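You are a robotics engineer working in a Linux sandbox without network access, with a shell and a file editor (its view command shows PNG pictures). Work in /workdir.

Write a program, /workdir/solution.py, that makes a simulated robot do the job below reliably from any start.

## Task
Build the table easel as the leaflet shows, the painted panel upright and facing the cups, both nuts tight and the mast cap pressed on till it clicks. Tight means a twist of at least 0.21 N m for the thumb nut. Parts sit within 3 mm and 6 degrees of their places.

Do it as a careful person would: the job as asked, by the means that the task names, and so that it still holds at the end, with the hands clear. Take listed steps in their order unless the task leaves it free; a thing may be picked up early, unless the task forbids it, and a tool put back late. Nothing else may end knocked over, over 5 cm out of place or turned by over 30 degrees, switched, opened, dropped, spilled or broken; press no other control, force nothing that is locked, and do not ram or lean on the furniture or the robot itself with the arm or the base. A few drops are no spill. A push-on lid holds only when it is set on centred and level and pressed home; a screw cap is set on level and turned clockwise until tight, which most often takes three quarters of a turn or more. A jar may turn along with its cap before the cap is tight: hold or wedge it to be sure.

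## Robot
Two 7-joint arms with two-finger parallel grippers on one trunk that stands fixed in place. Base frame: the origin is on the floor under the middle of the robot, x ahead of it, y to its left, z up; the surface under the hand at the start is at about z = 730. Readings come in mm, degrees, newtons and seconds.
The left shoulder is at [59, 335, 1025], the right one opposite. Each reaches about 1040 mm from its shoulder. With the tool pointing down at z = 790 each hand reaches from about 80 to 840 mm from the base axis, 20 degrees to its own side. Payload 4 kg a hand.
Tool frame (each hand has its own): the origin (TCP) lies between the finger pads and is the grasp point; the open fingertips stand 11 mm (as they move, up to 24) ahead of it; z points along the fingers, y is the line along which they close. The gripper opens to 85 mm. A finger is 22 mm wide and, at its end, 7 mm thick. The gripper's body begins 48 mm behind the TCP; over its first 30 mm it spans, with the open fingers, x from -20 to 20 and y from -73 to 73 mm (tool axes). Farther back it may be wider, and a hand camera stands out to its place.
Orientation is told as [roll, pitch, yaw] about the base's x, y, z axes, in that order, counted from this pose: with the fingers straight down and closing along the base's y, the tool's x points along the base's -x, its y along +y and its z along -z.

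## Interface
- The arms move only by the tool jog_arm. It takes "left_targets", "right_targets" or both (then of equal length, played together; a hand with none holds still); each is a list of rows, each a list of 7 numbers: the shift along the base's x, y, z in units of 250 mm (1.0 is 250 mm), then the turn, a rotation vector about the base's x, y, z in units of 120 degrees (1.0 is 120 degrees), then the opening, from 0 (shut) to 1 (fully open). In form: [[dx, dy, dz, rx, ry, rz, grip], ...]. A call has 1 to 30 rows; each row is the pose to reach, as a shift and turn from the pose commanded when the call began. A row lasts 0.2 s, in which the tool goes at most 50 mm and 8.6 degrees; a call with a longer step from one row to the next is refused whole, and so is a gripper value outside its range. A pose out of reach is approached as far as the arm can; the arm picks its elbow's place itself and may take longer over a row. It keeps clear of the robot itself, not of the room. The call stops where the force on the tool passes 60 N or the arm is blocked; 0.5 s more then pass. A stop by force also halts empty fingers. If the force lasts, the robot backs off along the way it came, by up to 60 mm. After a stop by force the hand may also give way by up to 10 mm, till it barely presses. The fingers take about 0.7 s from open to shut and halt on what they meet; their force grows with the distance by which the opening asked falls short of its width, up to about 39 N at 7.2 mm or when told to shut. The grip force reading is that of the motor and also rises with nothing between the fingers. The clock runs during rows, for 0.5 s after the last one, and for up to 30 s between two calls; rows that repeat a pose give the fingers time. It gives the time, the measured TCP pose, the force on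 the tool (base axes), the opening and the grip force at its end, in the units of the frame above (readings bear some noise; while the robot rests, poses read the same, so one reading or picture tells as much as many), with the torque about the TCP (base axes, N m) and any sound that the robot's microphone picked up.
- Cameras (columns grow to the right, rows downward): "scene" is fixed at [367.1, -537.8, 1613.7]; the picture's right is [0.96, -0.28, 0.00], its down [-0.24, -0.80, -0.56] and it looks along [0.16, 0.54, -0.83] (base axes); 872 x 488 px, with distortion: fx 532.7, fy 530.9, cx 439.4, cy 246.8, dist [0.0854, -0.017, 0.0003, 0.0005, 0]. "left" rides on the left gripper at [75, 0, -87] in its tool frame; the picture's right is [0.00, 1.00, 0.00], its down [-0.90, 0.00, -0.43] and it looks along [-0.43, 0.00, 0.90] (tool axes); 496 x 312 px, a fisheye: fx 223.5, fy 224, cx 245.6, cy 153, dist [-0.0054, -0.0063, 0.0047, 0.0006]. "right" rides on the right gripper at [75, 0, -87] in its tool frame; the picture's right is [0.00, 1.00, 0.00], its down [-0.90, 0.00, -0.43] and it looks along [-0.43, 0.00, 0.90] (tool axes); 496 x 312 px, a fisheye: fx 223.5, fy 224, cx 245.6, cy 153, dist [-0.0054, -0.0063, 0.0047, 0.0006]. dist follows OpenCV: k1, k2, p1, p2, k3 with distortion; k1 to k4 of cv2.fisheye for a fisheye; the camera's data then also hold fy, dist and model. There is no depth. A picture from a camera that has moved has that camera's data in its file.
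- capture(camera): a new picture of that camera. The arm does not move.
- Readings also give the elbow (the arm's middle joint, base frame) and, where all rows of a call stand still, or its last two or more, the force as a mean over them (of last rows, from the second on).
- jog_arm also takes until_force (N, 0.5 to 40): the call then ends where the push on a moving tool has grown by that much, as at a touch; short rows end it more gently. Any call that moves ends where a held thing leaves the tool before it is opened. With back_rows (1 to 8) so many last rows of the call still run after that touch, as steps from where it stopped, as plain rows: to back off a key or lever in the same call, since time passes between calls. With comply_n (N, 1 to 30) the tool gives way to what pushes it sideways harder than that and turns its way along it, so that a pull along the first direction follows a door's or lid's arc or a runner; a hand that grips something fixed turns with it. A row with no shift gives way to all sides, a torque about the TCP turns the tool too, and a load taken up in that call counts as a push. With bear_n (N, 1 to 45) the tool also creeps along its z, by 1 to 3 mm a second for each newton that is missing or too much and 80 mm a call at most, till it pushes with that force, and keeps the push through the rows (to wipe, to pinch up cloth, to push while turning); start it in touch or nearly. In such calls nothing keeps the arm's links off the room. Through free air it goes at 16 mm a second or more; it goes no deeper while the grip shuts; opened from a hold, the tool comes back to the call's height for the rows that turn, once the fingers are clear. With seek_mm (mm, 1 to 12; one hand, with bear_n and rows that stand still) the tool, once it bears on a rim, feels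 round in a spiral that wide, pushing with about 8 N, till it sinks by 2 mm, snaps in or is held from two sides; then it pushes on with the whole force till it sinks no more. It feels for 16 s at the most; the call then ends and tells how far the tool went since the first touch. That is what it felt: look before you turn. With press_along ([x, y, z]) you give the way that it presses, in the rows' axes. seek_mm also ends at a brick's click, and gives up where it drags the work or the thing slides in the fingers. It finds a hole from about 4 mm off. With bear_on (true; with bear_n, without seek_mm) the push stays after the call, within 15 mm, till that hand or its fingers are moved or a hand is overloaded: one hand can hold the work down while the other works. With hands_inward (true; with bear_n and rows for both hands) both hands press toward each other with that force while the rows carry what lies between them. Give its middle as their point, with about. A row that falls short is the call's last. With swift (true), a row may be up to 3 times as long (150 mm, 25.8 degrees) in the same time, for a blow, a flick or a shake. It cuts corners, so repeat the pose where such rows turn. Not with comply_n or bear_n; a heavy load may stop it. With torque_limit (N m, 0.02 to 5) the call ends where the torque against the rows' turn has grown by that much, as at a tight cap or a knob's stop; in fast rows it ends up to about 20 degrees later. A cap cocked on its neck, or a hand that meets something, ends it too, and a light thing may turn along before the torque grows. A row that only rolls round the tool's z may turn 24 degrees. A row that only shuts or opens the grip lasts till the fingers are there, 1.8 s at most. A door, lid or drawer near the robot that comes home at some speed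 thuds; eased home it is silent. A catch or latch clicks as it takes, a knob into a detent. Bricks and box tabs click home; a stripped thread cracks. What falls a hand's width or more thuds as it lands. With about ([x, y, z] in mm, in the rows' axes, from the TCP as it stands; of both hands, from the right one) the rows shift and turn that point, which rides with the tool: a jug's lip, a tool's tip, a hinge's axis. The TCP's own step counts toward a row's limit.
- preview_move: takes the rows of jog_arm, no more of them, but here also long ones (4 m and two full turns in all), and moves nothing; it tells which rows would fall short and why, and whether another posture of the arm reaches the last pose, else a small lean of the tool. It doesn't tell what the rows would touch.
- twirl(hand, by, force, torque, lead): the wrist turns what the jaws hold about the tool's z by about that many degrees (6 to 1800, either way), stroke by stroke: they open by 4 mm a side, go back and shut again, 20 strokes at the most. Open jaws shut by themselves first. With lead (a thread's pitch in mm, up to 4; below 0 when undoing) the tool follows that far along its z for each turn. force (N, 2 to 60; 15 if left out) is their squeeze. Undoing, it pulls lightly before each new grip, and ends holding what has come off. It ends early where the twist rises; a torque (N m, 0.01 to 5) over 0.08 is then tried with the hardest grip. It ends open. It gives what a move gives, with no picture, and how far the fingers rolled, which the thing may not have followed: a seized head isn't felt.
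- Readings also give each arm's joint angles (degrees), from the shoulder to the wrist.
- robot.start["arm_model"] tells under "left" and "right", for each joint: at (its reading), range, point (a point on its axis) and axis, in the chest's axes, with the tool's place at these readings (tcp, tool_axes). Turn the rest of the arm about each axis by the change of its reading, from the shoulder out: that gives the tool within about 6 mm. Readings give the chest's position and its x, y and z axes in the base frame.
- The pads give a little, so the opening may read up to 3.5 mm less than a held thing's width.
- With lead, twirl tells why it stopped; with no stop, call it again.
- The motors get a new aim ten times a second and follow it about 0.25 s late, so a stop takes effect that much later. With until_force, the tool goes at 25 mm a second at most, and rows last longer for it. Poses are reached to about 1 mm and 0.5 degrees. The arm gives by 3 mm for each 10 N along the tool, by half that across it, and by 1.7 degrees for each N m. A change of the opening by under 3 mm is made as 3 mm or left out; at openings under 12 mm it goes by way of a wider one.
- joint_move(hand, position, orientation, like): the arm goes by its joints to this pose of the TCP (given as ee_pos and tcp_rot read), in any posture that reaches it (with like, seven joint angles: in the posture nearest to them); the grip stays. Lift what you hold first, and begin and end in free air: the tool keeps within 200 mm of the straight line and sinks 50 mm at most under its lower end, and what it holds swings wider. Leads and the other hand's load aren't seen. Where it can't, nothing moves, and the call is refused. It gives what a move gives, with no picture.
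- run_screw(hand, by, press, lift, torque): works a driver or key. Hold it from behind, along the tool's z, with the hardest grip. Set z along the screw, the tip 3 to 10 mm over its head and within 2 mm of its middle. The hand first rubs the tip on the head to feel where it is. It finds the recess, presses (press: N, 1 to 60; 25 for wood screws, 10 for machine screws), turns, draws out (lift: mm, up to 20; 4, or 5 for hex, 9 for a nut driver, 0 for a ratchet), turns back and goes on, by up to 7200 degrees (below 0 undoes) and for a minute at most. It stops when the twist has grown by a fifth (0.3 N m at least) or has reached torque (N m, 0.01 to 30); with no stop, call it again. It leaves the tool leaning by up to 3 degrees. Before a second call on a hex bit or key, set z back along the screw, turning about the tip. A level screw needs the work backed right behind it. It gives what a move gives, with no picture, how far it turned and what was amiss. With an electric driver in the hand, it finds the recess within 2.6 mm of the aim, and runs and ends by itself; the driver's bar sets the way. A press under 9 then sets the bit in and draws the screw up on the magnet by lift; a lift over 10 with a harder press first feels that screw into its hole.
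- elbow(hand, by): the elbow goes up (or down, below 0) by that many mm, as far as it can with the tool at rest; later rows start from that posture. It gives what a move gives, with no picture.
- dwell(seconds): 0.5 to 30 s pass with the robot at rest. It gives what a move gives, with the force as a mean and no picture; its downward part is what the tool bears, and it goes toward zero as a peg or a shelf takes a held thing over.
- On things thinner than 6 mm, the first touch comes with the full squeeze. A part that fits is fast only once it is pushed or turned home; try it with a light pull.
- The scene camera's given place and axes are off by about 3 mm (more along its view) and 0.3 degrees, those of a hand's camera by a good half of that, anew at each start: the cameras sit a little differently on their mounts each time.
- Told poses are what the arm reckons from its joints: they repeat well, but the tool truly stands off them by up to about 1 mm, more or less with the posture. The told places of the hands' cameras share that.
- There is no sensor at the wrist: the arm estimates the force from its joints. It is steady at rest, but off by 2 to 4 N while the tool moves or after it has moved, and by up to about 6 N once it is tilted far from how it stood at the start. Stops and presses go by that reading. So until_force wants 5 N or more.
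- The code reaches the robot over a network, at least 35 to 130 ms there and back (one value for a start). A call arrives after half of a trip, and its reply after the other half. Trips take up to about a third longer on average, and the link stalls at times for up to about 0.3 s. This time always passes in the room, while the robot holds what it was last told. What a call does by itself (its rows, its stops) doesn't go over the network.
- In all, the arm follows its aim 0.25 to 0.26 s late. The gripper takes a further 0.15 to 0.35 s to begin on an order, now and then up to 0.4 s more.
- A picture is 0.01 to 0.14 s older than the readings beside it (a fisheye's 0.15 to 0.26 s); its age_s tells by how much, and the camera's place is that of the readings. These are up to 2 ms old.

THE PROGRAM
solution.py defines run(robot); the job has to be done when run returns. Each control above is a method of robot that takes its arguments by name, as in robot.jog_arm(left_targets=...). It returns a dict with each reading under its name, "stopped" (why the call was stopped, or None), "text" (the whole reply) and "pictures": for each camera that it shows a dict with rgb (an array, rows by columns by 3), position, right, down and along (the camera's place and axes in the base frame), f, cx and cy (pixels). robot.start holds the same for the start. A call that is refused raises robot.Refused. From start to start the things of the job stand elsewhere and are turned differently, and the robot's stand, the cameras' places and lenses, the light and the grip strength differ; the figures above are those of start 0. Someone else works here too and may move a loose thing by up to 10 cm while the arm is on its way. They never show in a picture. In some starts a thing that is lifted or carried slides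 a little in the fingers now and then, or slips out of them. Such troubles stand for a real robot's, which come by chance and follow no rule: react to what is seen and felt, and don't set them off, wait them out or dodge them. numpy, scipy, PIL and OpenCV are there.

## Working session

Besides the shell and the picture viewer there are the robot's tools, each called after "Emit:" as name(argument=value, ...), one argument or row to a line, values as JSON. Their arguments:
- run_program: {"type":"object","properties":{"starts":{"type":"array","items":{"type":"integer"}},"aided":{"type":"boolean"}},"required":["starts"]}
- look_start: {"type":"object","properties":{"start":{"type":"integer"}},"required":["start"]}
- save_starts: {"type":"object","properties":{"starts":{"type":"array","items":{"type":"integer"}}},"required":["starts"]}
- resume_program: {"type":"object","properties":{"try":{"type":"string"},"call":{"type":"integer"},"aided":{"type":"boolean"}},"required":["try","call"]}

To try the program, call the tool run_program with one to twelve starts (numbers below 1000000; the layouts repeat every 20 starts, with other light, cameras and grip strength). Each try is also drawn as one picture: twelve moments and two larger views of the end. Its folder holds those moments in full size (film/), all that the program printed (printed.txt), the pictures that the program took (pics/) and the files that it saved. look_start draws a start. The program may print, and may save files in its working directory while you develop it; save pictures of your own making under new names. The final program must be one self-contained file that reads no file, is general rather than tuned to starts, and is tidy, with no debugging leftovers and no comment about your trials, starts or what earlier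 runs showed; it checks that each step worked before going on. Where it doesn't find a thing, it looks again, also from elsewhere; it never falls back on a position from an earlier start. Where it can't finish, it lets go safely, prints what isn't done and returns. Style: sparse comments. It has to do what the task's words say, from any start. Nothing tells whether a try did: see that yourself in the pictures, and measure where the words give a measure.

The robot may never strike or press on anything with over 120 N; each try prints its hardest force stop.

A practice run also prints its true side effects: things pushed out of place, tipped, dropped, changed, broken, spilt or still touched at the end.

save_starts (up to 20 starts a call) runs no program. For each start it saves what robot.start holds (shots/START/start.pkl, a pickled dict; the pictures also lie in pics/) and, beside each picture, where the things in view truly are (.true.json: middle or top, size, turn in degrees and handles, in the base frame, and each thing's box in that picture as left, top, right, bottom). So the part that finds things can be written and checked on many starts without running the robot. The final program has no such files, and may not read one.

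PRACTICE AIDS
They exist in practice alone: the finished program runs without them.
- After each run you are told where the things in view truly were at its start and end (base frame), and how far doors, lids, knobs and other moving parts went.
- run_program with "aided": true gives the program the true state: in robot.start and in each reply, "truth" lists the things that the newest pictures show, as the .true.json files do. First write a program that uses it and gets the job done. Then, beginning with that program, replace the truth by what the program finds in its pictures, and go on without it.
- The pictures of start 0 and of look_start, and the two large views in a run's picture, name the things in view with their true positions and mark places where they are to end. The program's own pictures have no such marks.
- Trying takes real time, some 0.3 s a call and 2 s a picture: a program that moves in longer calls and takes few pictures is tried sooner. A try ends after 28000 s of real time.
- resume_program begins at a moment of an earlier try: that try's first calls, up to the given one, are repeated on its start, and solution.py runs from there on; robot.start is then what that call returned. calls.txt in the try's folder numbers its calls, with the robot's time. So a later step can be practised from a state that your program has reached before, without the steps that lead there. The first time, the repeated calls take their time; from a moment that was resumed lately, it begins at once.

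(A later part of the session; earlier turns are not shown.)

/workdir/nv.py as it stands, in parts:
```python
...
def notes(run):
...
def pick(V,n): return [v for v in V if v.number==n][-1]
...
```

```bash
cd /workdir; cat lg.sh; cat anom.sh; ls runs | grep 037 | head -20; for s in 104 105 106 107 108 109 110 111 112 113 114 115; do echo "--- $s"; awk "/== \('peg', 0/{f=1} /== \('panel'/{f=0} f" runs/037_start$s/log.txt 2>/dev/null | grep -v travel | cut -c1-170 | head -14; done
```

```text
#!/bin/bash
# lg.sh RUN [from-pattern]: compact log
awk -v p="${2:-==}" 'index($0,p){on=1} on' runs/$1/log.txt | grep -v 'every row is in reach' | cut -c1-${3:-230}
#!/bin/bash
# anom.sh RUN_start* : anomalies per step
for d in "$@"; do echo "## $d"; awk '/^==/{s=$2 $3; next} /moved|not there|misfit|again|STOP|blocked|caught|recover|restage|no easel|home True|shown|pressed|heard|END|Error|slip/ && !/torque grew/ && !/heard.*snap/{ if (s!=p) printf "\n%s ", s; p=s; gsub(/ +/," "); printf "|%s", substr($0,1,W)} END{print ""}' W=${W:-64} runs/$d/log.txt; done
037_start104
037_start105
037_start106
037_start107
037_start108
037_start109
037_start110
037_start111
037_start112
037_start113
037_start114
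037_start115
--- 104
== ('peg', 0) t=939.7 cpu=85 mem=190
   unwound left [ -6.  18.  26.  76.  -8.  88. 152.] [-43.  20. -28.  75.   9.  88. 136.] 3.2s (0.45825756949553936, 0.09999999999291025)
plan ('peg', 0) right w15.2 [ 0.  0. -9.] c13.6 (z[ 0.1 -0.  -1. ] x[-1.   0.  -0.1] s307) (z[ 0.1  0.  -1. ] x[-1.  -0.  -0.1] s578) [29. 29.]
950 take #[93] peg m0.78 [-0.3 -1.  -0.   0.   0.  -2.1]
   grip 15.6 15.2 [0.05 0.16 0.25 0.06 0.1  0.04] [ 0.05 -0.04 -0.15]
960 sight #[95] peg m0.00 rail m0.66 hold [ 0. -0. -0.  0. -0. -0.] site [-0.3 -0.1  0.  -0.1  0.   0.3]
962 sight #[96] peg m0.00 rail m0.67 hold [-0.  0.  0.  0.  0.  0.] site [-0.3 -0.1 -0.1  0.3  0.1 -0.1]
966 probe #[97] peg m0.00 rail m0.68 False depth 11.4/11.0 yield -0.0 [0.7 0.1 0. ]
968 probe #[98] peg m0.00 rail m0.60 False depth 16.5/17.0 yield -0.1 [ 0.2 -0.2  0.2]
   shoved 17.0 False (20.999193868307078, 0.3622607791590014) [4.1 1.  2.8]
978 done #[99] peg m0.53 [-0.5  0.3 -0.  -0.  -0.  -0.3]
--- 105
== ('peg', 0) t=775.3 cpu=104 mem=175
plan ('peg', 0) right w15.2 [ 0.  0. -9.] c13.6 (z[ 0.1 -0.  -1. ] x[-1.   0.  -0.1] s371) (z[ 0.1 -0.  -1. ] x[-1.   0.  -0.1] s668) [29. 29.]
782 take #[89] peg m0.73 [-0.4 -1.3 -0.   0.   0.  -1.9]
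   grip 15.6 15.2 [ 0.16  0.06  0.28 -0.1  -0.02 -0.15] [ 0.26 -0.24 -0.82]
792 sight #[91] peg m0.00 rail m0.69 hold [ 0. -0.  0. -0. -0.  0.] site [-0.1  1.2 -0.1  0.1  0.   0.3]
794 sight #[92] peg m0.00 rail m0.73 hold [ 0. -0. -0.  0.  0. -0.] site [ 0.2  0.2  0.  -0.   0.   0. ]
798 probe #[93] peg m0.00 rail m0.65 False depth 11.4/11.0 yield 0.2 [-1.3 -0.5  0.4]
800 probe #[94] peg m0.00 rail m0.43 False depth 17.1/17.0 yield 0.5 [-0.6  0.3  0.9]
   shoved 16.0 False (20.100302751456397, 0.41938466155435705) [ 5.8 -0.2  2.7]
   STOP stopped in row 2 (right hand): the held thing left the tool; the commanded pose is now the measured one []
811 done #[95] peg m0.46 [-0.4 -0.3 -0.  -0.  -0.  -0.1]
--- 106
== ('peg', 0) t=742.1 cpu=94 mem=175
plan ('peg', 0) right w15.2 [ 0.  0. -9.] c13.6 (z[ 0.1 -0.  -1. ] x[-1.  -0.  -0.1] s372) (z[ 0.1  0.  -1. ] x[-1.  -0.  -0.1] s668) [29. 29.]
750 take #[86] peg m0.77 [-0.3 -0.4 -0.   0.   0.  -2.8]
   grip 15.6 15.2 [-0.04 -0.12 -0.51 -0.03  0.08 -0.15] [ 0.06 -0.42 -0.51]
760 sight #[88] peg m0.00 rail m0.78 hold [ 0.  0.  0. -0. -0.  0.] site [ 1.6  0.1  0.   0.1 -0.  -0.1]
762 sight #[89] peg m0.00 rail m0.78 hold [ 0.  0.  0. -0.  0. -0.] site [ 0.1 -0.2  0.   0.  -0.   0. ]
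766 probe #[90] peg m0.00 rail m0.69 False depth 11.4/11.0 yield 0.4 [ 1.1 -1.3  2.6]
767 probe #[91] peg m0.00 rail m0.52 False depth 17.3/17.0 yield 0.7 [-1.3  0.5 -1.4]
   shoved 16.5 False (20.7184792445046, 0.2552568285166324) [3.3 3.  0.6]
   STOP stopped in row 2 (right hand): the held thing left the tool; the commanded pose is now the measured one []
   miss [-0.81 -0.75  0.68  0.09 -0.02  0.14]
779 done #[92] peg m0.51 [-0.6 -0.1 -0.  -0.  -0.  -0.1]
--- 107
== ('peg', 0) t=760.2 cpu=84 mem=173
   unwound left [ -5.  18.  29.  76.  -9.  88. 152.] [-44.  20. -28.  75.   9.  88. 136.] 3.3s (0.31622776601680197, 0.22360677504447465)
plan ('peg', 0) left w15.2 [ 0.  0. -9.] c13.6 (z[ 0.1 -0.3 -1. ] x[-1.  -0.  -0.1] s625) (z[ 0.1 -0.5 -0.9] x[-1.  -0.1 -0.1] s625) [24. 24.]
   miss [0.07 1.09 0.74 0.06 0.09 0.1 ]
774 take #[85] peg m0.71 [-0.4 -0.4 -0.   0.   0.  -2.5]
   grip 15.9 15.2 [ 0.58  0.3   0.44  0.06 -0.02 -0.23] [0.58 0.6  0.24]
785 sight #[87] peg m0.74 rail m0.77 hold [-0.1 -0.1 -0.1  0.   0.  -0. ] site [-0.2  0.1 -0.   0.  -0.  -0.2]
786 sight #[88] peg m0.74 rail m0.72 hold [ 0. -0.  0.  0.  0. -0.] site [-0.2 -0.6  0.  -0.  -0.   0. ]
790 probe #[89] peg m0.58 rail m0.73 False depth 11.1/11.0 yield 0.1 [ 1.1  1.8 -0.3]
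   STOP stopped in row 4 (left hand): the held thing left the tool; the commanded pose is now the measured one []
peg
peg
peg (0.28, 0.42, 817, 234, 762, 144, False)
peg
--- 108
== ('peg', 0) t=829.8 cpu=80 mem=184
plan ('peg', 0) right w15.2 [ 0.  0. -9.] c13.6 (z[ 0.1 -0.  -1. ] x[-1.   0.  -0.1] s361) (z[ 0.1  0.  -1. ] x[-1.  -0.  -0.1] s642) [29. 29.]
   miss [ 0.76 -1.01  0.41  0.04 -0.17 -0.13]
838 take #[94] peg m0.78 [-0.3 -0.5 -0.   0.   0.  -2.3]
   grip 15.6 15.2 [-0.12 -0.24  0.3   0.14  0.   -0.02] [-0.12 -0.54  0.2 ]
849 sight #[96] peg m0.00 rail m0.68 hold [-0. -0. -0.  0. -0. -0.] site [ 0.2 -0.4 -0.1 -0.   0.  -0.3]
851 sight #[97] peg m0.00 rail m0.77 hold [ 0. -0.  0.  0.  0. -0.] site [ 0.1  0.  -0.   0.   0.  -0. ]
855 probe #[98] peg m0.00 rail m0.66 False depth 10.6/11.0 yield 0.1 [ 0.3 -0.3  0.2]
857 probe #[99] peg m0.00 rail m0.62 False depth 16.8/17.0 yield -0.0 [ 1.2  0.7 -0.5]
   shoved 16.5 False (20.295047192325764, 0.09586858023171636) [2.5 0.  0. ]
   STOP stopped in row 2 (right hand): the held thing left the tool; the commanded pose is now the measured one []
869 done #[100] peg m0.51 [-0.7  0.1 -0.  -0.  -0.  -0.1]
--- 109
== ('peg', 0) t=1129.1 cpu=127 mem=200
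   unwound left [ -58.   25.  -55.   75. -159.  -90.  -54.] [-44.  20. -29.  75.   9.  87. 136.] 13.3s (1.0049875621120912, 0.24487766449325135)
plan ('peg', 0) left w15.2 [ 0.  0. -9.] c13.6 (z[ 0.1 -0.  -1. ] x[-1.   0.  -0.1] s650) (z[ 0.1  0.  -1. ] x[-1.  -0.  -0.1] s663) [29. 29.]
1153 take #[115] peg m0.79 [-0.8 -1.1 -0.1  0.   0.  -2.1]
   grip 15.7 15.2 [ 0.95 -0.09  0.42  0.23  0.16  0.02] [ 0.55 -0.49  0.22]
1164 sight #[117] peg m0.00 rail m0.78 hold [-0. -0.  0.  0.  0.  0.] site [ 0.5 -0.8 -0.  -0.  -0.  -0.1]
1166 sight #[118] peg m0.00 rail m0.70 hold [ 0.  0.  0. -0.  0. -0.] site [ 0.  -0.2  0.   0.  -0.   0. ]
1170 probe #[119] peg m0.00 rail m0.50 False depth 10.3/11.0 yield 0.4 [ 0.8  0.5 -1.3]
1172 probe #[120] peg m0.00 rail m0.29 False depth 16.3/17.0 yield 0.9 [0.8 0.7 1. ]
   shoved 16.0 False (21.649107676829896, 0.38417347804898994) [4.9 0.2 0.9]
   STOP stopped in row 2 (left hand): the held thing left the tool; the commanded pose is now the measured one []
1184 done #[121] peg m0.50 [-0.2  0.2 -0.  -0.  -0.   0. ]
--- 110
== ('peg', 0) t=967.4 cpu=160 mem=196
plan ('peg', 0) left w15.2 [ 0.  0. -9.] c13.6 (z[-0.1 -0.  -1. ] x[-1.  -0.   0.1] s608) (z[-0.1  0.  -1. ] x[-1.  -0.   0.1] s605) [29. 29.]
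976 take #[105] peg m0.75 [-0.8 -0.3 -0.   0.   0.  -2.2]
   grip 15.6 15.2 [-0.07  0.12 -0.08 -0.07  0.12 -0.03] [ 0.13  0.02 -0.58]
987 sight #[107] peg m0.69 rail m0.78 hold [ 0.1  0.  -0.  -0.   0.2  0.1] site [-0.7 -0.1 -0.1 -0.1 -0.   0.1]
989 sight #[108] peg m0.70 rail m0.72 hold [-0. -0. -0. -0. -0.  0.] site [ 0.  -0.   0.  -0.1 -0.   0. ]
993 probe #[109] peg m0.00 rail m0.59 False depth 11.0/11.0 yield 0.5 [ 1.3  0.6 -0.4]
995 probe #[110] peg m0.00 rail m0.72 False depth 16.9/17.0 yield 0.5 [-1.3 -1.4  1.7]
   shoved 16.5 False (21.047403275030522, 0.5754120087473314) [ 4.4 -0.3  0.3]
   STOP stopped in row 2 (left hand): the held thing left the tool; the commanded pose is now the measured one []
1007 done #[111] peg m0.62 [-0.3 -0.4 -0.  -0.   0.   0.1]
--- 111
== ('peg', 0) t=816.2 cpu=84 mem=180
plan ('peg', 0) right w15.2 [ 0.  0. -9.] c13.6 (z[ 0.1 -0.  -1. ] x[-1.   0.  -0.1] s362) (z[ 0.1 -0.  -1. ] x[-1.  -0.  -0.1] s644) [29. 29.]
824 take #[89] peg m0.78 [-0.6 -0.8 -0.   0.   0.  -2.2]
   grip 15.6 15.2 [-0.07  0.15  0.58 -0.08  0.18  0.2 ] [-0.07 -0.35  0.38]
835 sight #[91] peg m0.00 rail m0.73 hold [ 0.  0.  0. -0.  0.  0.] site [-0.7  0.  -0.1  0.2  0.  -0. ]
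837 sight #[92] peg m0.00 rail m0.71 hold [ 0. -0. -0.  0. -0. -0.] site [-0.   0.  -0.   0.2  0.   0.1]
841 probe #[93] peg m0.00 rail m0.70 False depth 10.8/11.0 yield -0.2 [ 0.5 -0.3 -1.3]
842 probe #[94] peg m0.00 rail m0.67 False depth 17.1/17.0 yield -0.3 [-0.7  1.7 -1.2]
   shoved 16.5 False (20.268330348027327, 0.30145682986121797) [ 5.2 -0.3  1.4]
   STOP stopped in row 2 (right hand): the held thing left the tool; the commanded pose is now the measured one []
853 done #[95] peg m0.52 [-0.7  0.6  0.   0.  -0.  -0.1]
--- 112
== ('peg', 0) t=799.7 cpu=115 mem=180
plan ('peg', 0) right w15.2 [ 0.  0. -9.] c14.0 (z[-0. -0. -1.] x[-1. -0.  0.] s413) (z[-0.   0.3 -1. ] x[-1. -0.  0.] s657) [29. 29.]
807 take #[89] peg m0.79 [-0.3 -1.1 -0.   0.   0.  -2.5]
   grip 15.6 15.2 [ 0.26  0.3  -0.09  0.13  0.08  0.18] [ 0.36 -0.1  -0.19]
817 sight #[91] peg m0.72 rail m0.79 hold [0.2 0.1 0.  0.  0.1 0.2] site [-0.4 -0.  -0.1  0.   0.   0. ]
819 sight #[92] peg m0.72 rail m0.77 hold [ 0.  -0.1  0.  -0.   0.  -0. ] site [ 0.   0.1 -0.  -0.   0.  -0.1]
823 probe #[93] peg m0.55 rail m0.64 False depth 11.1/11.0 yield -0.3 [-0.6  2.4 -1.3]
825 probe #[94] peg m0.58 rail m0.65 False depth 16.8/17.0 yield -0.3 [-0.5 -2.1 -0.6]
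   shoved 15.5 False (20.241596202895813, 0.3596840984611689) [ 5.1 -0.3  2.2]
   STOP stopped in row 2 (right hand): the held thing left the tool; the commanded pose is now the measured one []
836 done #[95] peg m0.63 [-0.5  0.1 -0.  -0.  -0.   0.1]
--- 113
== ('peg', 0) t=776.8 cpu=81 mem=178
   unwound left [ -5.  18.  29.  77.  -9.  88. 153.] [-43.  20. -28.  75.   9.  88. 136.] 3.3s (0.3316624790355297, 0.14142134726637196)
plan ('peg', 0) left w15.2 [ 0.  0. -9.] c13.6 (z[ 0.1 -0.  -1. ] x[-1.  -0.  -0.1] s687) (z[ 0.1 -0.  -1. ] x[-1.  -0.  -0.1] s675) [29. 29.]
   miss [ 1.1   0.57  0.76  0.08 -0.07 -0.01]
790 take #[86] peg m0.76 [ 0.3 -0.2  0.   0.   0.  -2.8]
   grip 15.6 15.2 [ 0.49 -0.13 -0.02  0.09  0.1  -0.05] [ 0.49 -0.23 -0.12]
803 sight #[88] peg m0.00 rail m0.59 hold [-0. -0. -0.  0. -0. -0.] site [-0.5 -0.3 -0.1  0.1  0.  -0.1]
805 sight #[89] peg m0.00 rail m0.67 hold [ 0.  0.  0. -0.  0.  0.] site [ 0.2  0.2 -0.   0.   0.1  0. ]
809 probe #[90] peg m0.00 rail m0.72 False depth 10.7/11.0 yield 0.2 [-0.3 -0.3  1.2]
811 probe #[91] peg m0.00 rail m0.64 False depth 16.7/17.0 yield 0.4 [-2.4 -0.5 -1.8]
   shoved 16.5 False (20.93292201166598, 0.4338888426442979) [ 1.8 -2.4  1.6]
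821 done #[92] peg m0.51 [-0.1 -0.3 -0.   0.  -0.   0.1]
--- 114
== ('peg', 0) t=765.2 cpu=82 mem=175
plan ('peg', 0) right w15.2 [ 0.  0. -9.] c13.6 (z[ 0.1 -0.  -1. ] x[-1.  -0.  -0.1] s509) (z[ 0.1  0.5 -0.9] x[-1.   0.1 -0.1] s660) [29. 24.]
772 take #[90] peg m0.76 [-0.8 -0.4 -0.1  0.   0.  -2.6]
   grip 15.6 15.2 [ 0.4  -0.01  0.35  0.    0.15  0.13] [ 0.3  -0.11  0.45]
781 sight #[92] peg m0.71 rail m0.75 hold [-0.   0.2 -0.   0.1  0.   0.5] site [-0.3  0.4 -0.   0.  -0.   0.2]
783 sight #[93] peg m0.73 rail m0.69 hold [ 0. -0.  0.  0.  0.  0.] site [ 0.1  0.3  0.   0.1 -0.  -0. ]
787 probe #[94] peg m0.51 rail m0.67 False depth 10.6/11.0 yield 0.4 [ 1.2 -0.3  0. ]
788 probe #[95] peg m0.44 rail m0.48 False depth 17.0/17.0 yield 0.8 [0.8 0.  0. ]
   shoved 16.0 False (20.802965500072876, 0.531996998406311) [ 5.3  2.4 -2.1]
   STOP stopped in row 2 (right hand): the held thing left the tool; the commanded pose is now the measured one []
799 done #[96] peg m0.66 [-0.2 -0.7 -0.1 -0.   0.1 -0.1]
--- 115
== ('peg', 0) t=766.1 cpu=78 mem=187
plan ('peg', 0) right w15.2 [ 0.  0. -9.] c14.0 (z[-0. -0. -1.] x[-1. -0.  0.] s462) (z[-0.   0.5 -0.9] x[-1. -0. -0.] s658) [29. 29.]
774 take #[91] peg m0.80 [-0.5 -0.9 -0.   0.   0.  -2.6]
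   grip 15.5 15.2 [ 0.08 -0.1   0.29  0.25  0.11 -0.05] [-0.02 -0.5   0.19]
   slip? 0.43 0.50 [-1.1  0.8 -1.2  0.   0.1 -0.1]
784 sight #[93] peg m0.63 rail m0.79 hold [ 0.9  0.1  0.5 -0.  -0.2  0.1] site [-0.4 -0.  -0.   0.  -0.   0.2]
785 sight #[94] peg m0.68 rail m0.65 hold [ 0.3  0.   0.2 -0.   0.  -0.1] site [ 0.2 -0.1  0.   0.  -0.  -0. ]
789 probe #[95] peg m0.55 rail m0.23 False depth 8.7/11.0 yield 7.5 [4.2 0.9 0.1]
791 sight #[96] peg m0.70 rail m0.70 hold [ 0.  -0.   0.   0.   0.   0.1] site [ 0.2  0.2  0.   0.  -0.   0. ]
795 probe #[97] peg m0.57 rail m0.23 True depth 7.5/11.0 yield 6.6 [2.7 1.1 0.9]
   slip? 0.92 0.70 [ 0.5  0.8 -1.5 -0.   0.1  0.1]
   moved base 236 455 1498 2 [-1.2  0.1 -0.  -0.  -0.  -0. ]
797 sight #[98] peg m0.64 rail m0.75 hold [-0.2  0.1 -0.1 -0.  -0.  -0.1] site [-1.3  0.  -0.   0.1 -0.  -0. ]
   miss [-0.92 -0.52  0.82  0.01 -0.25 -0.15]
```

```bash
cd /workdir; bash lg.sh 037_start107 "== ('peg', 0" 170 | tail -n +9 | head -40; echo; bash lg.sh 037_start115 "== ('peg', 0" 170 | head -32 | tail -20; ls runs/037_start107 runs/037_start107/pics | tail -30; cat nv.py | head -30; cat raw.py
```

```text
790 probe #[89] peg m0.58 rail m0.73 False depth 11.1/11.0 yield 0.1 [ 1.1  1.8 -0.3]
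   STOP stopped in row 4 (left hand): the held thing left the tool; the commanded pose is now the measured one []
peg
peg
peg (0.28, 0.42, 817, 234, 762, 144, False)
peg
peg
peg
peg
peg (0.3, 0.42, 816, 234, 762, 140, False)
peg
peg
peg
   unwound left [ -54.   23.  -46.   75. -164.  -89.  -51.] [-43.  19. -28.  76.   9.  87. 136.] 16.2s (0.6999999999999967, 0.24502017006331692)
peg
peg (0.72, 0.36, 841, 234, 767, 120, True)
peg
peg
peg
880 recover #[90, 91, 92, 93, 94, 95, 96, 97, 98, 99] peg m0.00
880 inspect #[] peg m0.00
   unwound left [-42.  20. -27.  75.   9.  88. 136.] [-42.  20. -27.  75.   9.  88. 136.] 0.8s (0.424264068712025, 0.19999999999616758)
   unwound right [-62.  29. -64.  75.  25.  92. 122.] [-44.  20. -29.  75.   9.  88. 136.] 2.5s (0.7348469228349581, 0.22360677504447465)
EXC Traceback (most recent call last):
  File "solution.py", line 2774, in run
    builder.build()
    ~~~~~~~~~~~~~^^
  File "<string>", line 25, in _build
  File "solution.py", line 2740, in build
    self.fit(step)
    ~~~~~~~~^^^^^^
  File "<string>", line 21, in _fit
  File "solution.py", line 2416, in fit
    self.persist(attempt, choose)
    ~~~~~~~~~~~~^^^^^^^^^^^^^^^^^
  File "solution.py", line 2352, in persist
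    if action(self.examined(thing)):
       ~~~~~~^^^^^^^^^^^^^^^^^^^^^^
  File "solution.py", line 2399, in attempt
    self.restage(thing, track)

797 sight #[98] peg m0.64 rail m0.75 hold [-0.2  0.1 -0.1 -0.  -0.  -0.1] site [-1.3  0.  -0.   0.1 -0.  -0. ]
   miss [-0.92 -0.52  0.82  0.01 -0.25 -0.15]
800 probe #[99] peg m0.51 rail m0.55 False depth 11.6/11.0 yield 0.3 [ 0.9 -1.3  1.3]
802 probe #[100] peg m0.45 rail m0.79 False depth 17.4/17.0 yield -0.1 [0.6 0.  0.1]
   miss [-1.12 -0.33  0.32  0.01 -0.15 -0.15]
   shoved 14.5 False (19.836441933115484, 0.472184585643502) [5.4 2.6 0.9]
812 done #[101] peg m0.67 [ 0.2 -0.6 -0.2  0.   0.  -0. ]
== ('panel', 0) t=812.0 cpu=82 mem=187
plan ('panel', 0) right w4 [  0. -36. 138.] c14.7 (z[ 0.1  0.3 -1. ] x[ 0.  -1.  -0.3] s594) (z[ 0.   0.3 -1. ] x[-0.  -1.  -0.3] s642) [18 18]
   moved panel 80 229 456 3 [-2.  -0.8 -0.1  0.4 -1.7  0.1]
821 take #[102] panel m0.87 [-2.  -0.8 -0.1  0.4 -1.7  0.1]
   grip 4.0 4 [-0.02  0.44  0.44 -0.15  0.18 -0.1 ] [-0.12  0.54  0.24]
843 watch #[104] panel m0.74 ledge m0.75 [ 0.7 -2.  -2.4 -2.6 -0.4 -0.1]
852 sight #[105] panel m0.88 ledge m0.65 hold [-0.5 -0.2  0.   0.1 -0.2 -0.1] site [ 0.3  0.  -0.   0.   0.  -0. ]
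854 sight #[106] panel m0.75 ledge m0.70 hold [ 0.   1.4 -0.  -0.5  0.   0.2] site [-0.2 -0.2 -0.   0.   0.  -0.1]
   home False left 0.7 off [ 0.3  0.2 -0. ] [0.8 0.8 2.9] [-0.2   0.38  0.38]
   moved panel 4 233 378 3 [-3.3 -0.2 -0.  -0.3 -3.3  0.2]
864 done #[107] panel m0.89 [-3.3 -0.3 -0.  -0.3 -3.3  0.2]
== ('clamp', 0) t=864.2 cpu=86 mem=187
876 inspect #[108, 109] clamp m0.61
460_left.json
460_left.png
464_left.json
464_left.png
468_left.json
468_left.png
470_left.json
470_left.png
473_left.json
473_left.png
478_left.json
478_left.png
482_left.json
482_left.png
485_left.json
485_left.png
489_left.json
489_left.png
491_left.json
491_left.png
493_left.json
493_left.png
496_left.json
496_left.png
500_right.json
500_right.png
502_right.json
502_right.png
505_left.json
505_left.png
# helpers to replay the notes of a run
from dev import *
class N: pass
def notes(run):
    out=[]; M={}
    with open('/workdir/runs/%s/notes.pkl'%run,'rb') as f:
        while True:
            try: d=pickle.load(f)
            except EOFError: break
            focal,centre,bend,told,err,grey=d['cam']; m=Mount(); m.grey=grey
            pic=dict(rgb=cv2.imdecode(d['png'],1),f=focal[0],fy=focal[1],cx=centre[0],cy=centre[1],dist=bend,position=told[:3,3],right=told[:3,0],down=told[:3,1],along=told[:3,2])
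            v=View(pic,d['tool'],d['width'],m); m.error=err; m.grey=v.grey=grey; v.truth=d['truth']; v.number=d['n']; v.tag=d['tag']; v.before=d.get('before')
            v.things=[Thing(k,T) for k,T,_ in d['things']]; v.focus=[t for t,x in zip(v.things,d['things']) if x[2]]
            out.append(v)
    return out
def pick(V,n): return [v for v in V if v.number==n][-1]
def show(run,nums,size=560,pad=25,extra=()):
    V=notes(run); ims=[]
    for n in nums:
        v=pick(V,n); im=draw(v,v.focus+[t for t in v.things if t.kind in extra],crop=v.focus[:1],others=v.things,pad=pad,size=size).copy()
        cv2.putText(im,'%d %s'%(n,v.tag),(3,15),0,.5,(255,255,255),1); ims.append(im)
    sheet(ims)
if __name__=='__main__':
    show(sys.argv[1],list(map(int,sys.argv[2].split(','))),*map(int,sys.argv[3:]))
# raw.py RUN:n,n .. : plain crops round the focus thing -> tmp/a.png
from nv import *
S=int(os.environ.get('S',200)); C=int(os.environ.get('C',8)); ims=[]
for a in sys.argv[1:]:
    run,nums=a.split(':'); V=notes(run)
    for n in map(int,nums.split(',')):
        v=pick(V,n); t=(v.focus or pick(V,n+2).focus)[0]; (x,y),=v.project(t.middle[None]); r=int(t.shape.radius*float(os.environ.get('R',1.6))*224/norm(t.middle-v.T[:3,3]))
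        im=cv2.resize(cv2.getRectSubPix(v.rgb,(2*r,2*r),(float(x),float(y))),(S,S),interpolation=cv2.INTER_CUBIC)[...,::-1].copy()
        (u,w),=v.project(place(t.T,[[0,0,t.shape.hull[:,2].max()]])); cv2.circle(im,(int((u-x+r)*S/2/r),int((w-y+r)*S/2/r)),2,(0,255,0),-1)
        cv2.putText(im,'%s %d %s'%(run[-2:],n,v.tag),(3,15),0,.5,(0,0,255),1); ims.append(im)
while len(ims)%C: ims.append(ims[0]*0)
cv2.imwrite('tmp/a.png',np.vstack([np.hstack(ims[i:i+C]) for i in range(0,len(ims),C)]))
```

```bash
cd /workdir && cat src/e_find.py
```

```text
# ---------------------------------------------------------------- finding things

LANDMARKS = ('mat', 'base', 'block', 'leaflet')
FLAT = doubt((8., 8., .05), (.02, .02, 8.))


# How far the tops of the easel's flat parts lie over their origins.
TOPS = {'base': 0., 'ledge': 20., 'rail': 22.}


def ground(points, things, ease=10.):
    """Height of the table, the mat or the easel under the points."""
    height = np.full(points.shape[:-1], TABLE if things else MAT)
    for thing in things:
        if thing.kind == 'mat' or thing.kind in TOPS and thing.T[2, 3] > MAT + 20:
            top = thing.T[2, 3] + TOPS.get(thing.kind, 0)
            local = place(inv(thing.T), points)[..., :2] - thing.shape.middle[:2]
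            inside = np.min(thing.shape.solids.half[0, :2] - np.abs(local), -1)
            share = ramp(inside, -ease, ease) if thing.kind == 'mat' else ramp(inside, 0, .1) * ((top < MAT + 40) | (points[..., 2] > top - 5))
            height = np.maximum(height, TABLE + (top - TABLE) * share)
    return height


def spread(rows, n):
    return rows[np.unique(np.linspace(0, len(rows) - 1, n).astype(int))] if len(rows) else rows


class Chart:
    """Pictures laid onto layers at even heights over the ground or a given level, as edge directions and colours."""
    LAYER = 8.

    def __init__(self, views, xs, ys, things, cell=3., level=None):
        self.views, self.cell, self.corner = views, cell, np.array([xs[0], ys[0]])
        self.points = grid(xs, ys, cell, 0.)
        self.points[..., 2] = level or ground(self.points, things)
        self.tall, self.maps, self.hints = [t for t in things if t.middle[2] > MAT + 50], {}, []

    def sights(self, layer):
        """For each view: where the layer lies in it, and how much it counts there."""
        points = self.points + Z * layer * self.LAYER
        coarse = cv2.resize(points, None, fx=.25, fy=.25)
        for view in self.views:
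            seen = view.shows(view.project(coarse))
            seen[seen] = view.clear(coarse[seen], self.tall)
            weight = cv2.blur(seen.astype(np.float32), (3, 3)) ** 3 / norm(coarse - view.T[:3, 3]) ** 3 * 1e7
            yield view, view.project(points), cv2.resize(weight.astype(np.float32), points.shape[1::-1])

    def layer(self, layer, colour):
        if layer not in self.maps:
            total, sums = .03, dict.fromkeys([*COLOURS, 'cos', 'sin'], 0)
            for view, uv, weight in self.sights(layer):
                image = view.sample(view.image, uv)
                gx, gy = (cv2.Sobel(image, -1, *order, scale=.125) for order in ((0, 1), (1, 0)))
                xx, yy, xy = (np.einsum('ijk,ijk->ij', *pair) for pair in ((gx, gx), (gy, gy), (gx, gy)))
                share = weight / (xx + yy + 50)
                sums['cos'] += (xx - yy) * share
                sums['sin'] += 2 * xy * share
                for name, likeness in zip(COLOURS, view.likeness(COLOURS, uv)):
                    sums[name] += likeness * weight
                total += weight
            self.maps[layer] = {k: cv2.GaussianBlur(v / total, None, .8).astype(np.float16) for k, v in sums.items()}
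        return self.maps[layer][colour].astype(np.float32)

    def match(self, terms, layers):
        """The weighted sum of the maps, each taken at its offset from every cell."""
        h, w = self.points.shape[:2]
        out = np.zeros((h, w), np.float32)
        for (x, y, z), colour, weight in terms:
            key = int(round(z / self.LAYER)), colour
            if key not in layers:
                layers[key] = self.layer(*key)
            i, j = int(round(x / self.cell)), int(round(y / self.cell))
            if abs(i) < h and abs(j) < w:
                source = layers[key][max(i, 0):h + min(i, 0), max(j, 0):w + min(j, 0)]
                out[max(-i, 0):h - max(i, 0), max(-j, 0):w - max(j, 0)] += source * np.float32(weight)
        return out

    def guesses(self, kind, rest, free, count, headings=None):
        """The best places and headings for a kind that rests in the given way."""
        shape = SHAPES[kind]
        T = pose(-rest @ shape.middle * [1, 1, 0] - Z * (shape.hull @ rest[2]).min(), rest)
        if kind == 'mat':
            T = np.eye(4)
        if kind == 'washer' and self.points[..., 2].min() < MAT + 5:
            T = shifted(T, Z * 4)
        eye = place(inv(T), [-1500, 0, 2000] if kind in ('panel', 'leaflet') else Z * 3000)
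        points, across, rims, _ = shape.outline(eye)
        edges = np.stack([place(T, points), unit(across @ rest.T * [1, 1, 0])], 1)
        faces = shape.faces[(np.sum(shape.faces[:, 1] * unit(eye - shape.faces[:, 0]), 1) > .3), 0]
        inside, colour = place(T, faces[~shape.hides(eye, faces)]), shape.colour
        outside = edges[rims, 0] + edges[rims, 1] * 5
        outside = outside[~shape.hides(eye, place(inv(T), outside * [1, 1, 0]))]
        if kind == 'panel':
            inside, colour = place(T, WHEEL[WHEEL[:, 1] > WHEEL[:, 2] - .5] * 41 + [-2, 0, 75]), 'paint'
        edges, inside, outside = (spread(a[a.reshape(len(a), -1)[:, 2] < 85], n) for a, n in ((edges, 44), (inside, 20), (outside, 20)))
        if headings is None:
            alike = 1 if kind in ROUND and abs(rest[2, 2]) > .99 else RESTS[kind][2]
            headings = np.arange(0, alike, np.clip(np.degrees(2.5 * self.cell / shape.radius), 2, 30))
        best, heading, layers = np.full(free.shape, -9.), np.zeros(free.shape), {}
        for a in headings:
            R = rot(Z * a)
            terms = [(p, colour, .5 / len(inside)) for p in inside @ R.T]
            terms += [(p, colour, -.3 / len(outside)) for p in outside @ R.T]
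            for p, (x, y, _) in edges @ R.T:
                terms += [(p, 'cos', (x * x - y * y) / len(edges)), (p, 'sin', 2 * x * y / len(edges))]
            worth = self.match(terms, layers)
            heading[worth > best] = a
            best = np.maximum(best, worth)
        best[~free] = -9
        found = []
        for _ in range(count):
            at = np.unravel_index(best.argmax(), best.shape)
            if best[at] < .12 or found and best[at] < .5 * found[0][0]:
                break
            found.append((best[at], Thing(kind, pose(self.points[at], rot(Z * heading[at])) @ T)))
            best[norm(self.points - self.points[at]) < max(12, .15 * shape.radius)] = -9
        return found


def best_views(thing, views, others, count):
    def worth(view):
        points = place(thing.T, spread(thing.shape.hull, 24))
        seen = view.shows(view.project(points))
        seen[seen] = view.clear(points[seen], [t for t in others if t is not thing])
        return np.sum(seen / norm(points - view.T[:3, 3]))
    return [v for v in sorted(views, key=worth, reverse=True)[:count] if worth(v) > 0]


def support(thing, views, others):
    """The length of a thing's edges that the pictures bear out, and the length that they should show."""
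    sums = np.zeros(2)
    for view in views:
        points, across, rims, _ = thing.outline(view, others)
        if len(points):
            found, strength, scale = view.edges(place(thing.T, points), across @ thing.T[:3, :3].T, 2.5)
            weight = np.minimum(scale * thing.shape.step, 4) * np.where(rims, 1, .6)
            sums += [weight @ (ramp(strength, 2, 7) * np.exp(-(found / (.7 + .25 * scale)) ** 2)), weight.sum()]
    return sums


def tint(thing, views, others):
    """The share of a thing's visible surface that has its colour."""
    shape, sums = thing.shape, np.array([.2, .5])
    for view in views:
        eye = place(inv(thing.T), view.T[:3, 3])
        faces = shape.faces[np.sum(shape.faces[:, 1] * unit(eye - shape.faces[:, 0]), 1) > .3, 0]
        # The panel's edges are bare wood.
        faces = place(thing.T, faces[~shape.hides(eye, faces) & ((thing.kind != 'panel') | (faces[:, 0] < -1.9))])
        faces = faces[view.shows(view.project(faces)) & view.clear(faces, [t for t in others if t is not thing])]
        if len(faces):
            weight = (300 / norm(thing.middle - view.T[:3, 3])) ** 2
            sums += [view.likeness([shape.colour], view.project(faces))[0].sum() * weight, len(faces) * weight]
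    return sums[0] / sums[1]


def merit(thing, views, others):
    """Near 0.8 for a thing that is plainly there, under 0.4 for one that is not."""
    shown, due = support(thing, views, others)
    return shown / (due + 20) * ramp(tint(thing, views, others), .05, .35)


def update(thing, views, others, near, far, prior=None, riders=(), jumps=(), credible=lambda T: True):
    """Fits a thing near its expected pose, unless the pictures clearly show that it has moved. Tells whether it has."""
    group, prior = (thing, *riders), thing.T if prior is None else prior
    links, about = [inv(thing.T) @ t.T for t in group], thing.shape.middle

    def settle(T):
        for part, link in zip(group, links):
            part.T = squared(T @ link)

    def fit(start, reaches, trust):
        # A thing that looks a little too small seems to lie farther off, which is no real shift.
        depth = np.r_[.02 * (place(prior, about) - views[-1].T[:3, 3]), 0, 0, 0]
        lenient = np.linalg.inv(np.linalg.inv(trust) + np.outer(depth, depth))
        settle(start)
        refine(thing, views, others, reaches, lenient, prior, riders)
        shown, due = sum(support(part, views, others) for part in group)
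        miss = np.linalg.solve(trust, lenient @ offset(thing.T, prior, about))
        return shown - .3 * due - miss @ far @ miss, due, miss @ near @ miss, nudged(prior, miss, place(prior, about))

    worth, due, surprise, T = fit(thing.T, (4, 3, 2, 1.5), near)
    better, _, _, moved = max((fit(start, (8, 6, 4, 3, 2, 1.5), far) for start in (T, *jumps)), key=lambda f: f[0])
    changed = due > 40 and (better > worth + .08 * due + 6 or surprise > 14 and better > worth - 3) and credible(moved)
    if changed: log('   moved', thing.kind, round(worth), round(better), round(due), round(surprise), offset(moved, prior, thing.shape.middle).round(1))  # dev
    settle(moved if changed else T)
    return changed


def resemblance(kind, old, was, view, T):
    """The share of the edges of a thing in an old picture that a new one shows alike, given its poses in both."""
    points, across, _, _ = Thing(kind, was).outline(old)
    if not len(points):
        return 0.
    (a, first, _), (b, second, _) = (v.edges(place(P, points), across @ P[:3, :3].T, 2.5) for v, P in ((old, was), (view, T)))
    weight = ramp(first, 3, 8)
    return weight @ (ramp(second, 2, 5) * np.exp(-((a - b) / .7) ** 2)) / (weight.sum() + 3)


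def overlap(thing, others):
    """The share of a thing that lies inside others or under the table."""
    points = place(thing.T, thing.shape.faces[:, 0] - thing.shape.faces[:, 1] * 1.5)
    inside = points[:, 2] < TABLE - 1
    for other in others:
        if other is not thing and norm(other.middle - thing.middle) < other.shape.radius + thing.shape.radius:
            inside |= other.shape.holds(place(inv(other.T), points))
    return inside.mean()


def upended(thing):
    """The pose of a nut or cup that fills the same place the other way round."""
    return turned(thing.T, thing.T[:3, 0] * 180, place(thing.T, Z * (9 if thing.kind == 'nut' else 17)))

def openness(cup, views):
    """How surely the pictures show a cup's mouth where it is believed to be: below zero for the other end.

    Going outward, the mouth gets lighter at the inside of its rim, the bottom only at its very edge.
    """
    total, radii = 0., np.arange(9, 24, .5)
    for view in views:
        eye = place(inv(cup.T), view.T[:3, 3])
        end = Z * 34 * (eye[2] > 17)
        points = place(cup.T, end + circle(96)[:, None] * radii[:, None])
        uv = view.project(points)
        seen = (view.shows(uv[::4, 20]) & view.clear(points[::4, 18], ())).reshape(2, -1).all(0)
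        light = np.log(view.sample(view.image, uv)[..., 0].reshape(24, 4, -1).mean(1) + 150)
        steps = light[:, 3:] - light[:, :-3]
        peaks = (steps[:, :-1] > .04) & (steps[:, :-1] >= steps[:, 1:])
        widths = np.where(peaks.any(1), radii[peaks.argmax(1)] + .75, 20).reshape(2, -1).sum(0)[seen]
        if len(widths) > 4:
            facing = unit(eye - end)[2]
            total += np.sign(facing) * ramp(abs(facing), .42, .72) * np.clip((33.7 - np.median(widths)) / 1.5, -1, 1)
    return total

def variants(thing, fallen):
    """Poses that a first fit may have been taken for."""
    x, y, z = thing.T[:3, :3].T
    turns = {'ledge': [y * 15, y * -15, Z * 180], 'rail': [y * a for a in (20, -20, 90, -90, 180) if fallen or (rot(y * a) @ z)[2] > -.4],
             'clamp': [x * 20, x * -20, y * 15, y * -15, Z * 180]}.get(thing.kind, [])
    if thing.kind in ('upright', 'mast', 'peg'):
        turns = [Z * 180] + [z * 90] * fallen
    if thing.kind in ('nut', 'cap', 'cup'):
        axes = [Z, -Z, -z] + [n * np.sin(a) + Z * np.cos(a) for a, k in ((.5, 6), (1, 9), (1.57, 12), (2.2, 6)) for n in circle(k)]
        turns = [rotvec(swing(z, axis)) for axis in axes if fallen or axis[2] > -.3]
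    return [Thing(thing.kind, turned(thing.T, turn, thing.middle)) for turn in turns]


def trust_in(thing):
    if thing.kind == 'washer':
        return doubt(5., 2.)
    return FLAT if thing.kind in LANDMARKS else doubt(5., 15.)


def levelled(thing, things, fallen=False):
    """The thing lying flat on the ground, if it all but does."""
    R, hull = thing.T[:3, :3], place(thing.T, thing.shape.hull)
    inward = unit((thing.middle - hull) * [1, 1, 0]) * (9 if thing.kind == 'washer' else 1.5)
    floor = ground(hull + inward, [t for t in things if t is not thing], .1)
    k = np.abs(R[2]).argmax()
    up = R[:, k] * np.sign(R[2, k])
    if thing.kind in ROUND and k != 2:
        # Without its cradle a peg rests on its tip.
        up = unit(unit(Z - R[:, 2] * R[2, 2]) - R[:, 2] * .14 * (thing.kind == 'peg' and (fallen or thing.fallen)))
    if angle(up, Z) > 18 or thing.kind == 'panel' or np.ptp(floor) > 1 and thing.kind != 'ledge':
        return None
    flat = Thing(thing.kind, turned(thing.T, rotvec(swing(up, Z)), thing.middle))
    sunk = floor.max() - place(flat.T, thing.shape.hull)[:, 2].min()
    flat.T = shifted(flat.T, Z * (sunk + 8 * (thing.kind == 'washer' and sunk < -4 and floor.max() < MAT + 5)))
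    return flat if -3 < flat.middle[2] - thing.middle[2] < (3 if thing.kind == 'washer' else 6) else None


def polish(thing, views, things, fallen=False):
    """Tries other ways in which a thing may lie, and keeps the one that explains the most."""
    others = [t for t in things if t is not thing]
    views = best_views(thing, views, others, 5)

    def worth(fit):
        shown, due = support(fit, views, others)
        return (shown - .4 * due) * (1 - 3 * overlap(fit, others))

    fits = variants(thing, fallen)
    for fit in fits:
        refine(fit, views, others, (4, 3, 2), doubt(3., 12.))
    fits = [Thing(thing.kind, thing.T)] + sorted(fits, key=worth)[-4:]
    for fit in fits:
        refine(fit, views, others, (3, 2.5, 2, 1.5, 1.5), trust_in(fit))
    best = max(fits, key=worth)
    if thing.kind == 'nut' and (fallen or best.T[2, 2] < .3):
        twin = Thing('nut', upended(best))
        refine(twin, views, others, (3, 2, 1.5), trust_in(twin))
        best = max(best, twin, key=worth)
    if thing.kind == 'cup' and openness(best, views) + .25 * best.T[:3, 2] @ thing.T[:3, 2] < 0:
        best.T = upended(best)
    flat = levelled(best, others, fallen)
    if flat:
        refine(flat, views, others, (3, 2, 1.5), FLAT)
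    thing.T = flat.T if flat and (worth(flat) > .8 * worth(best) or gap(flat.T, best.T)[1] < 3) else best.T


def landmark(chart, kind, things, headings=None):
    """The mat, the easel's base or the leaflet, or None."""
    free = chart.points[..., 2] < TABLE + 6 if kind == 'leaflet' else chart.points[..., 2] > 0
    for likely, thing in chart.guesses(kind, RESTS[kind][0][0], free, 1, headings):
        log(kind, round(likely, 2), thing.middle)  # dev
        if likely > (.45 if kind == 'leaflet' else .58):
            refine(thing, best_views(thing, chart.views, things, 6), things, (7, 6, 5, 4, 3, 2, 1.5), FLAT)
            return thing


def search(chart, kind, count, things, fallen=False, rests=None):
    """Up to `count` more things of a kind that the chart's pictures show. Doubtful ones are left as hints on the chart."""
    free = chart.points[..., 2] < ground(chart.points, things) + 15
    standing = Solids.join(t.shape.solids.moved(t.T) for t in things if t.kind not in ('mat', 'base'))
    for i in range(len(standing)):
        free &= standing[i:i + 1].distance(chart.points.reshape(-1, 3) + Z * 7).reshape(free.shape) > 2
    rests = rests or RESTS[kind][0] + RESTS[kind][1] * fallen
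    guesses = [g for rest in rests for g in chart.guesses(kind, rest, free, count + 3)]
    guesses = sorted(guesses, key=lambda g: -g[0])[:count * len(rests) + 3]
    fits = []
    for likely, thing in guesses:
        views = best_views(thing, chart.views, things, 5)
        refine(thing, views, things, (6, 5, 4, 3, 2, 1.5), trust_in(thing))
        fits.append((likely + merit(thing, views, things) - overlap(thing, things), likely, thing))
    tried = []
    for rank, likely, thing in sorted(fits, key=lambda f: -f[0]):
        if rank < .65 or len(tried) > count + 1 or sum(worth > .65 for worth, _, _ in tried) >= count:
            break
        if all(norm(thing.middle - t.middle) > 6 or worth < .5 for worth, _, t in tried):
            polish(thing, chart.views, things, fallen)
            tried.append((merit(thing, best_views(thing, chart.views, things, 5), things) - overlap(thing, things), likely, thing))
    found = []
    for worth, likely, thing in sorted(tried, key=lambda f: -f[0] - .5 * f[1]):
        if len(found) < count and overlap(thing, found) < .05:
            if worth > .4 and worth + likely > 1:
                found.append(thing)
            elif worth + likely > .75 and all(norm(thing.middle - hint) > 30 for hint in chart.hints):
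                chart.hints.append(thing.middle)
    log(kind, *[(round(w, 2), round(k, 2), *t.middle.astype(int).tolist(), int(angle(t.T[:3, 2], Z)), t in found) for w, k, t in tried])  # dev
    return found


def rummage(views, kind, xs, ys, things):
    """Like search, for a fallen thing that leans on something or has landed on the easel."""
    found, props = [], []
    for rest in RESTS[kind][0] + RESTS[kind][1]:
        size = np.ptp(SHAPES[kind].hull @ rest.T, axis=0)[:2]
        props += [rot((Y, X)[size.argmax()] * np.degrees(rise / size.max())) @ rest for rise in (-50, -28, 28, 50) if size.max() > 40]
    for level in [MAT] + [t.T[2, 3] + TOPS[t.kind] for t in things if t.kind in TOPS and t.T[2, 3] > MAT + 20]:
        found += search(Chart(views, xs, ys, things, level=level), kind, 1, things, True, props * bool(level == MAT))
    return sorted(found, key=lambda thing: merit(thing, best_views(thing, views, things, 5), things))[-1:]
```

```bash
cd /workdir && cat > t60.py <<'E'
from nv import *
V=notes('037_start107')
ims=[]
for n in (88,89,90,91,92,93,94,95,96,97,98,99):
    v=pick(V,n); im=v.rgb[...,::-1].copy(); cv2.putText(im,str(n),(3,15),0,.5,(0,0,255),1); ims.append(im)
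cv2.imwrite('tmp/a.png',np.vstack([np.hstack(ims[i:i+3]) for i in range(0,12,3)]))
E
python t60.py; tail -70 runs/037_start107/calls.txt | head -22
```

```text
390 735.1 s jog_arm
391 736.7 s jog_arm
392 736.7 s capture
393 737.9 s jog_arm
394 742.2 s jog_arm
395 742.3 s preview_move
396 742.4 s capture
397 743.9 s jog_arm
398 744.0 s capture
399 745.6 s jog_arm
400 746.6 s jog_arm
401 749.7 s jog_arm
402 751.4 s jog_arm
403 755.6 s jog_arm
404 755.7 s capture
405 757.7 s jog_arm
406 759.1 s jog_arm
407 760.2 s jog_arm
408 760.3 s capture
409 765.2 s jog_arm
410 768.5 s joint_move
411 773.9 s jog_arm
```

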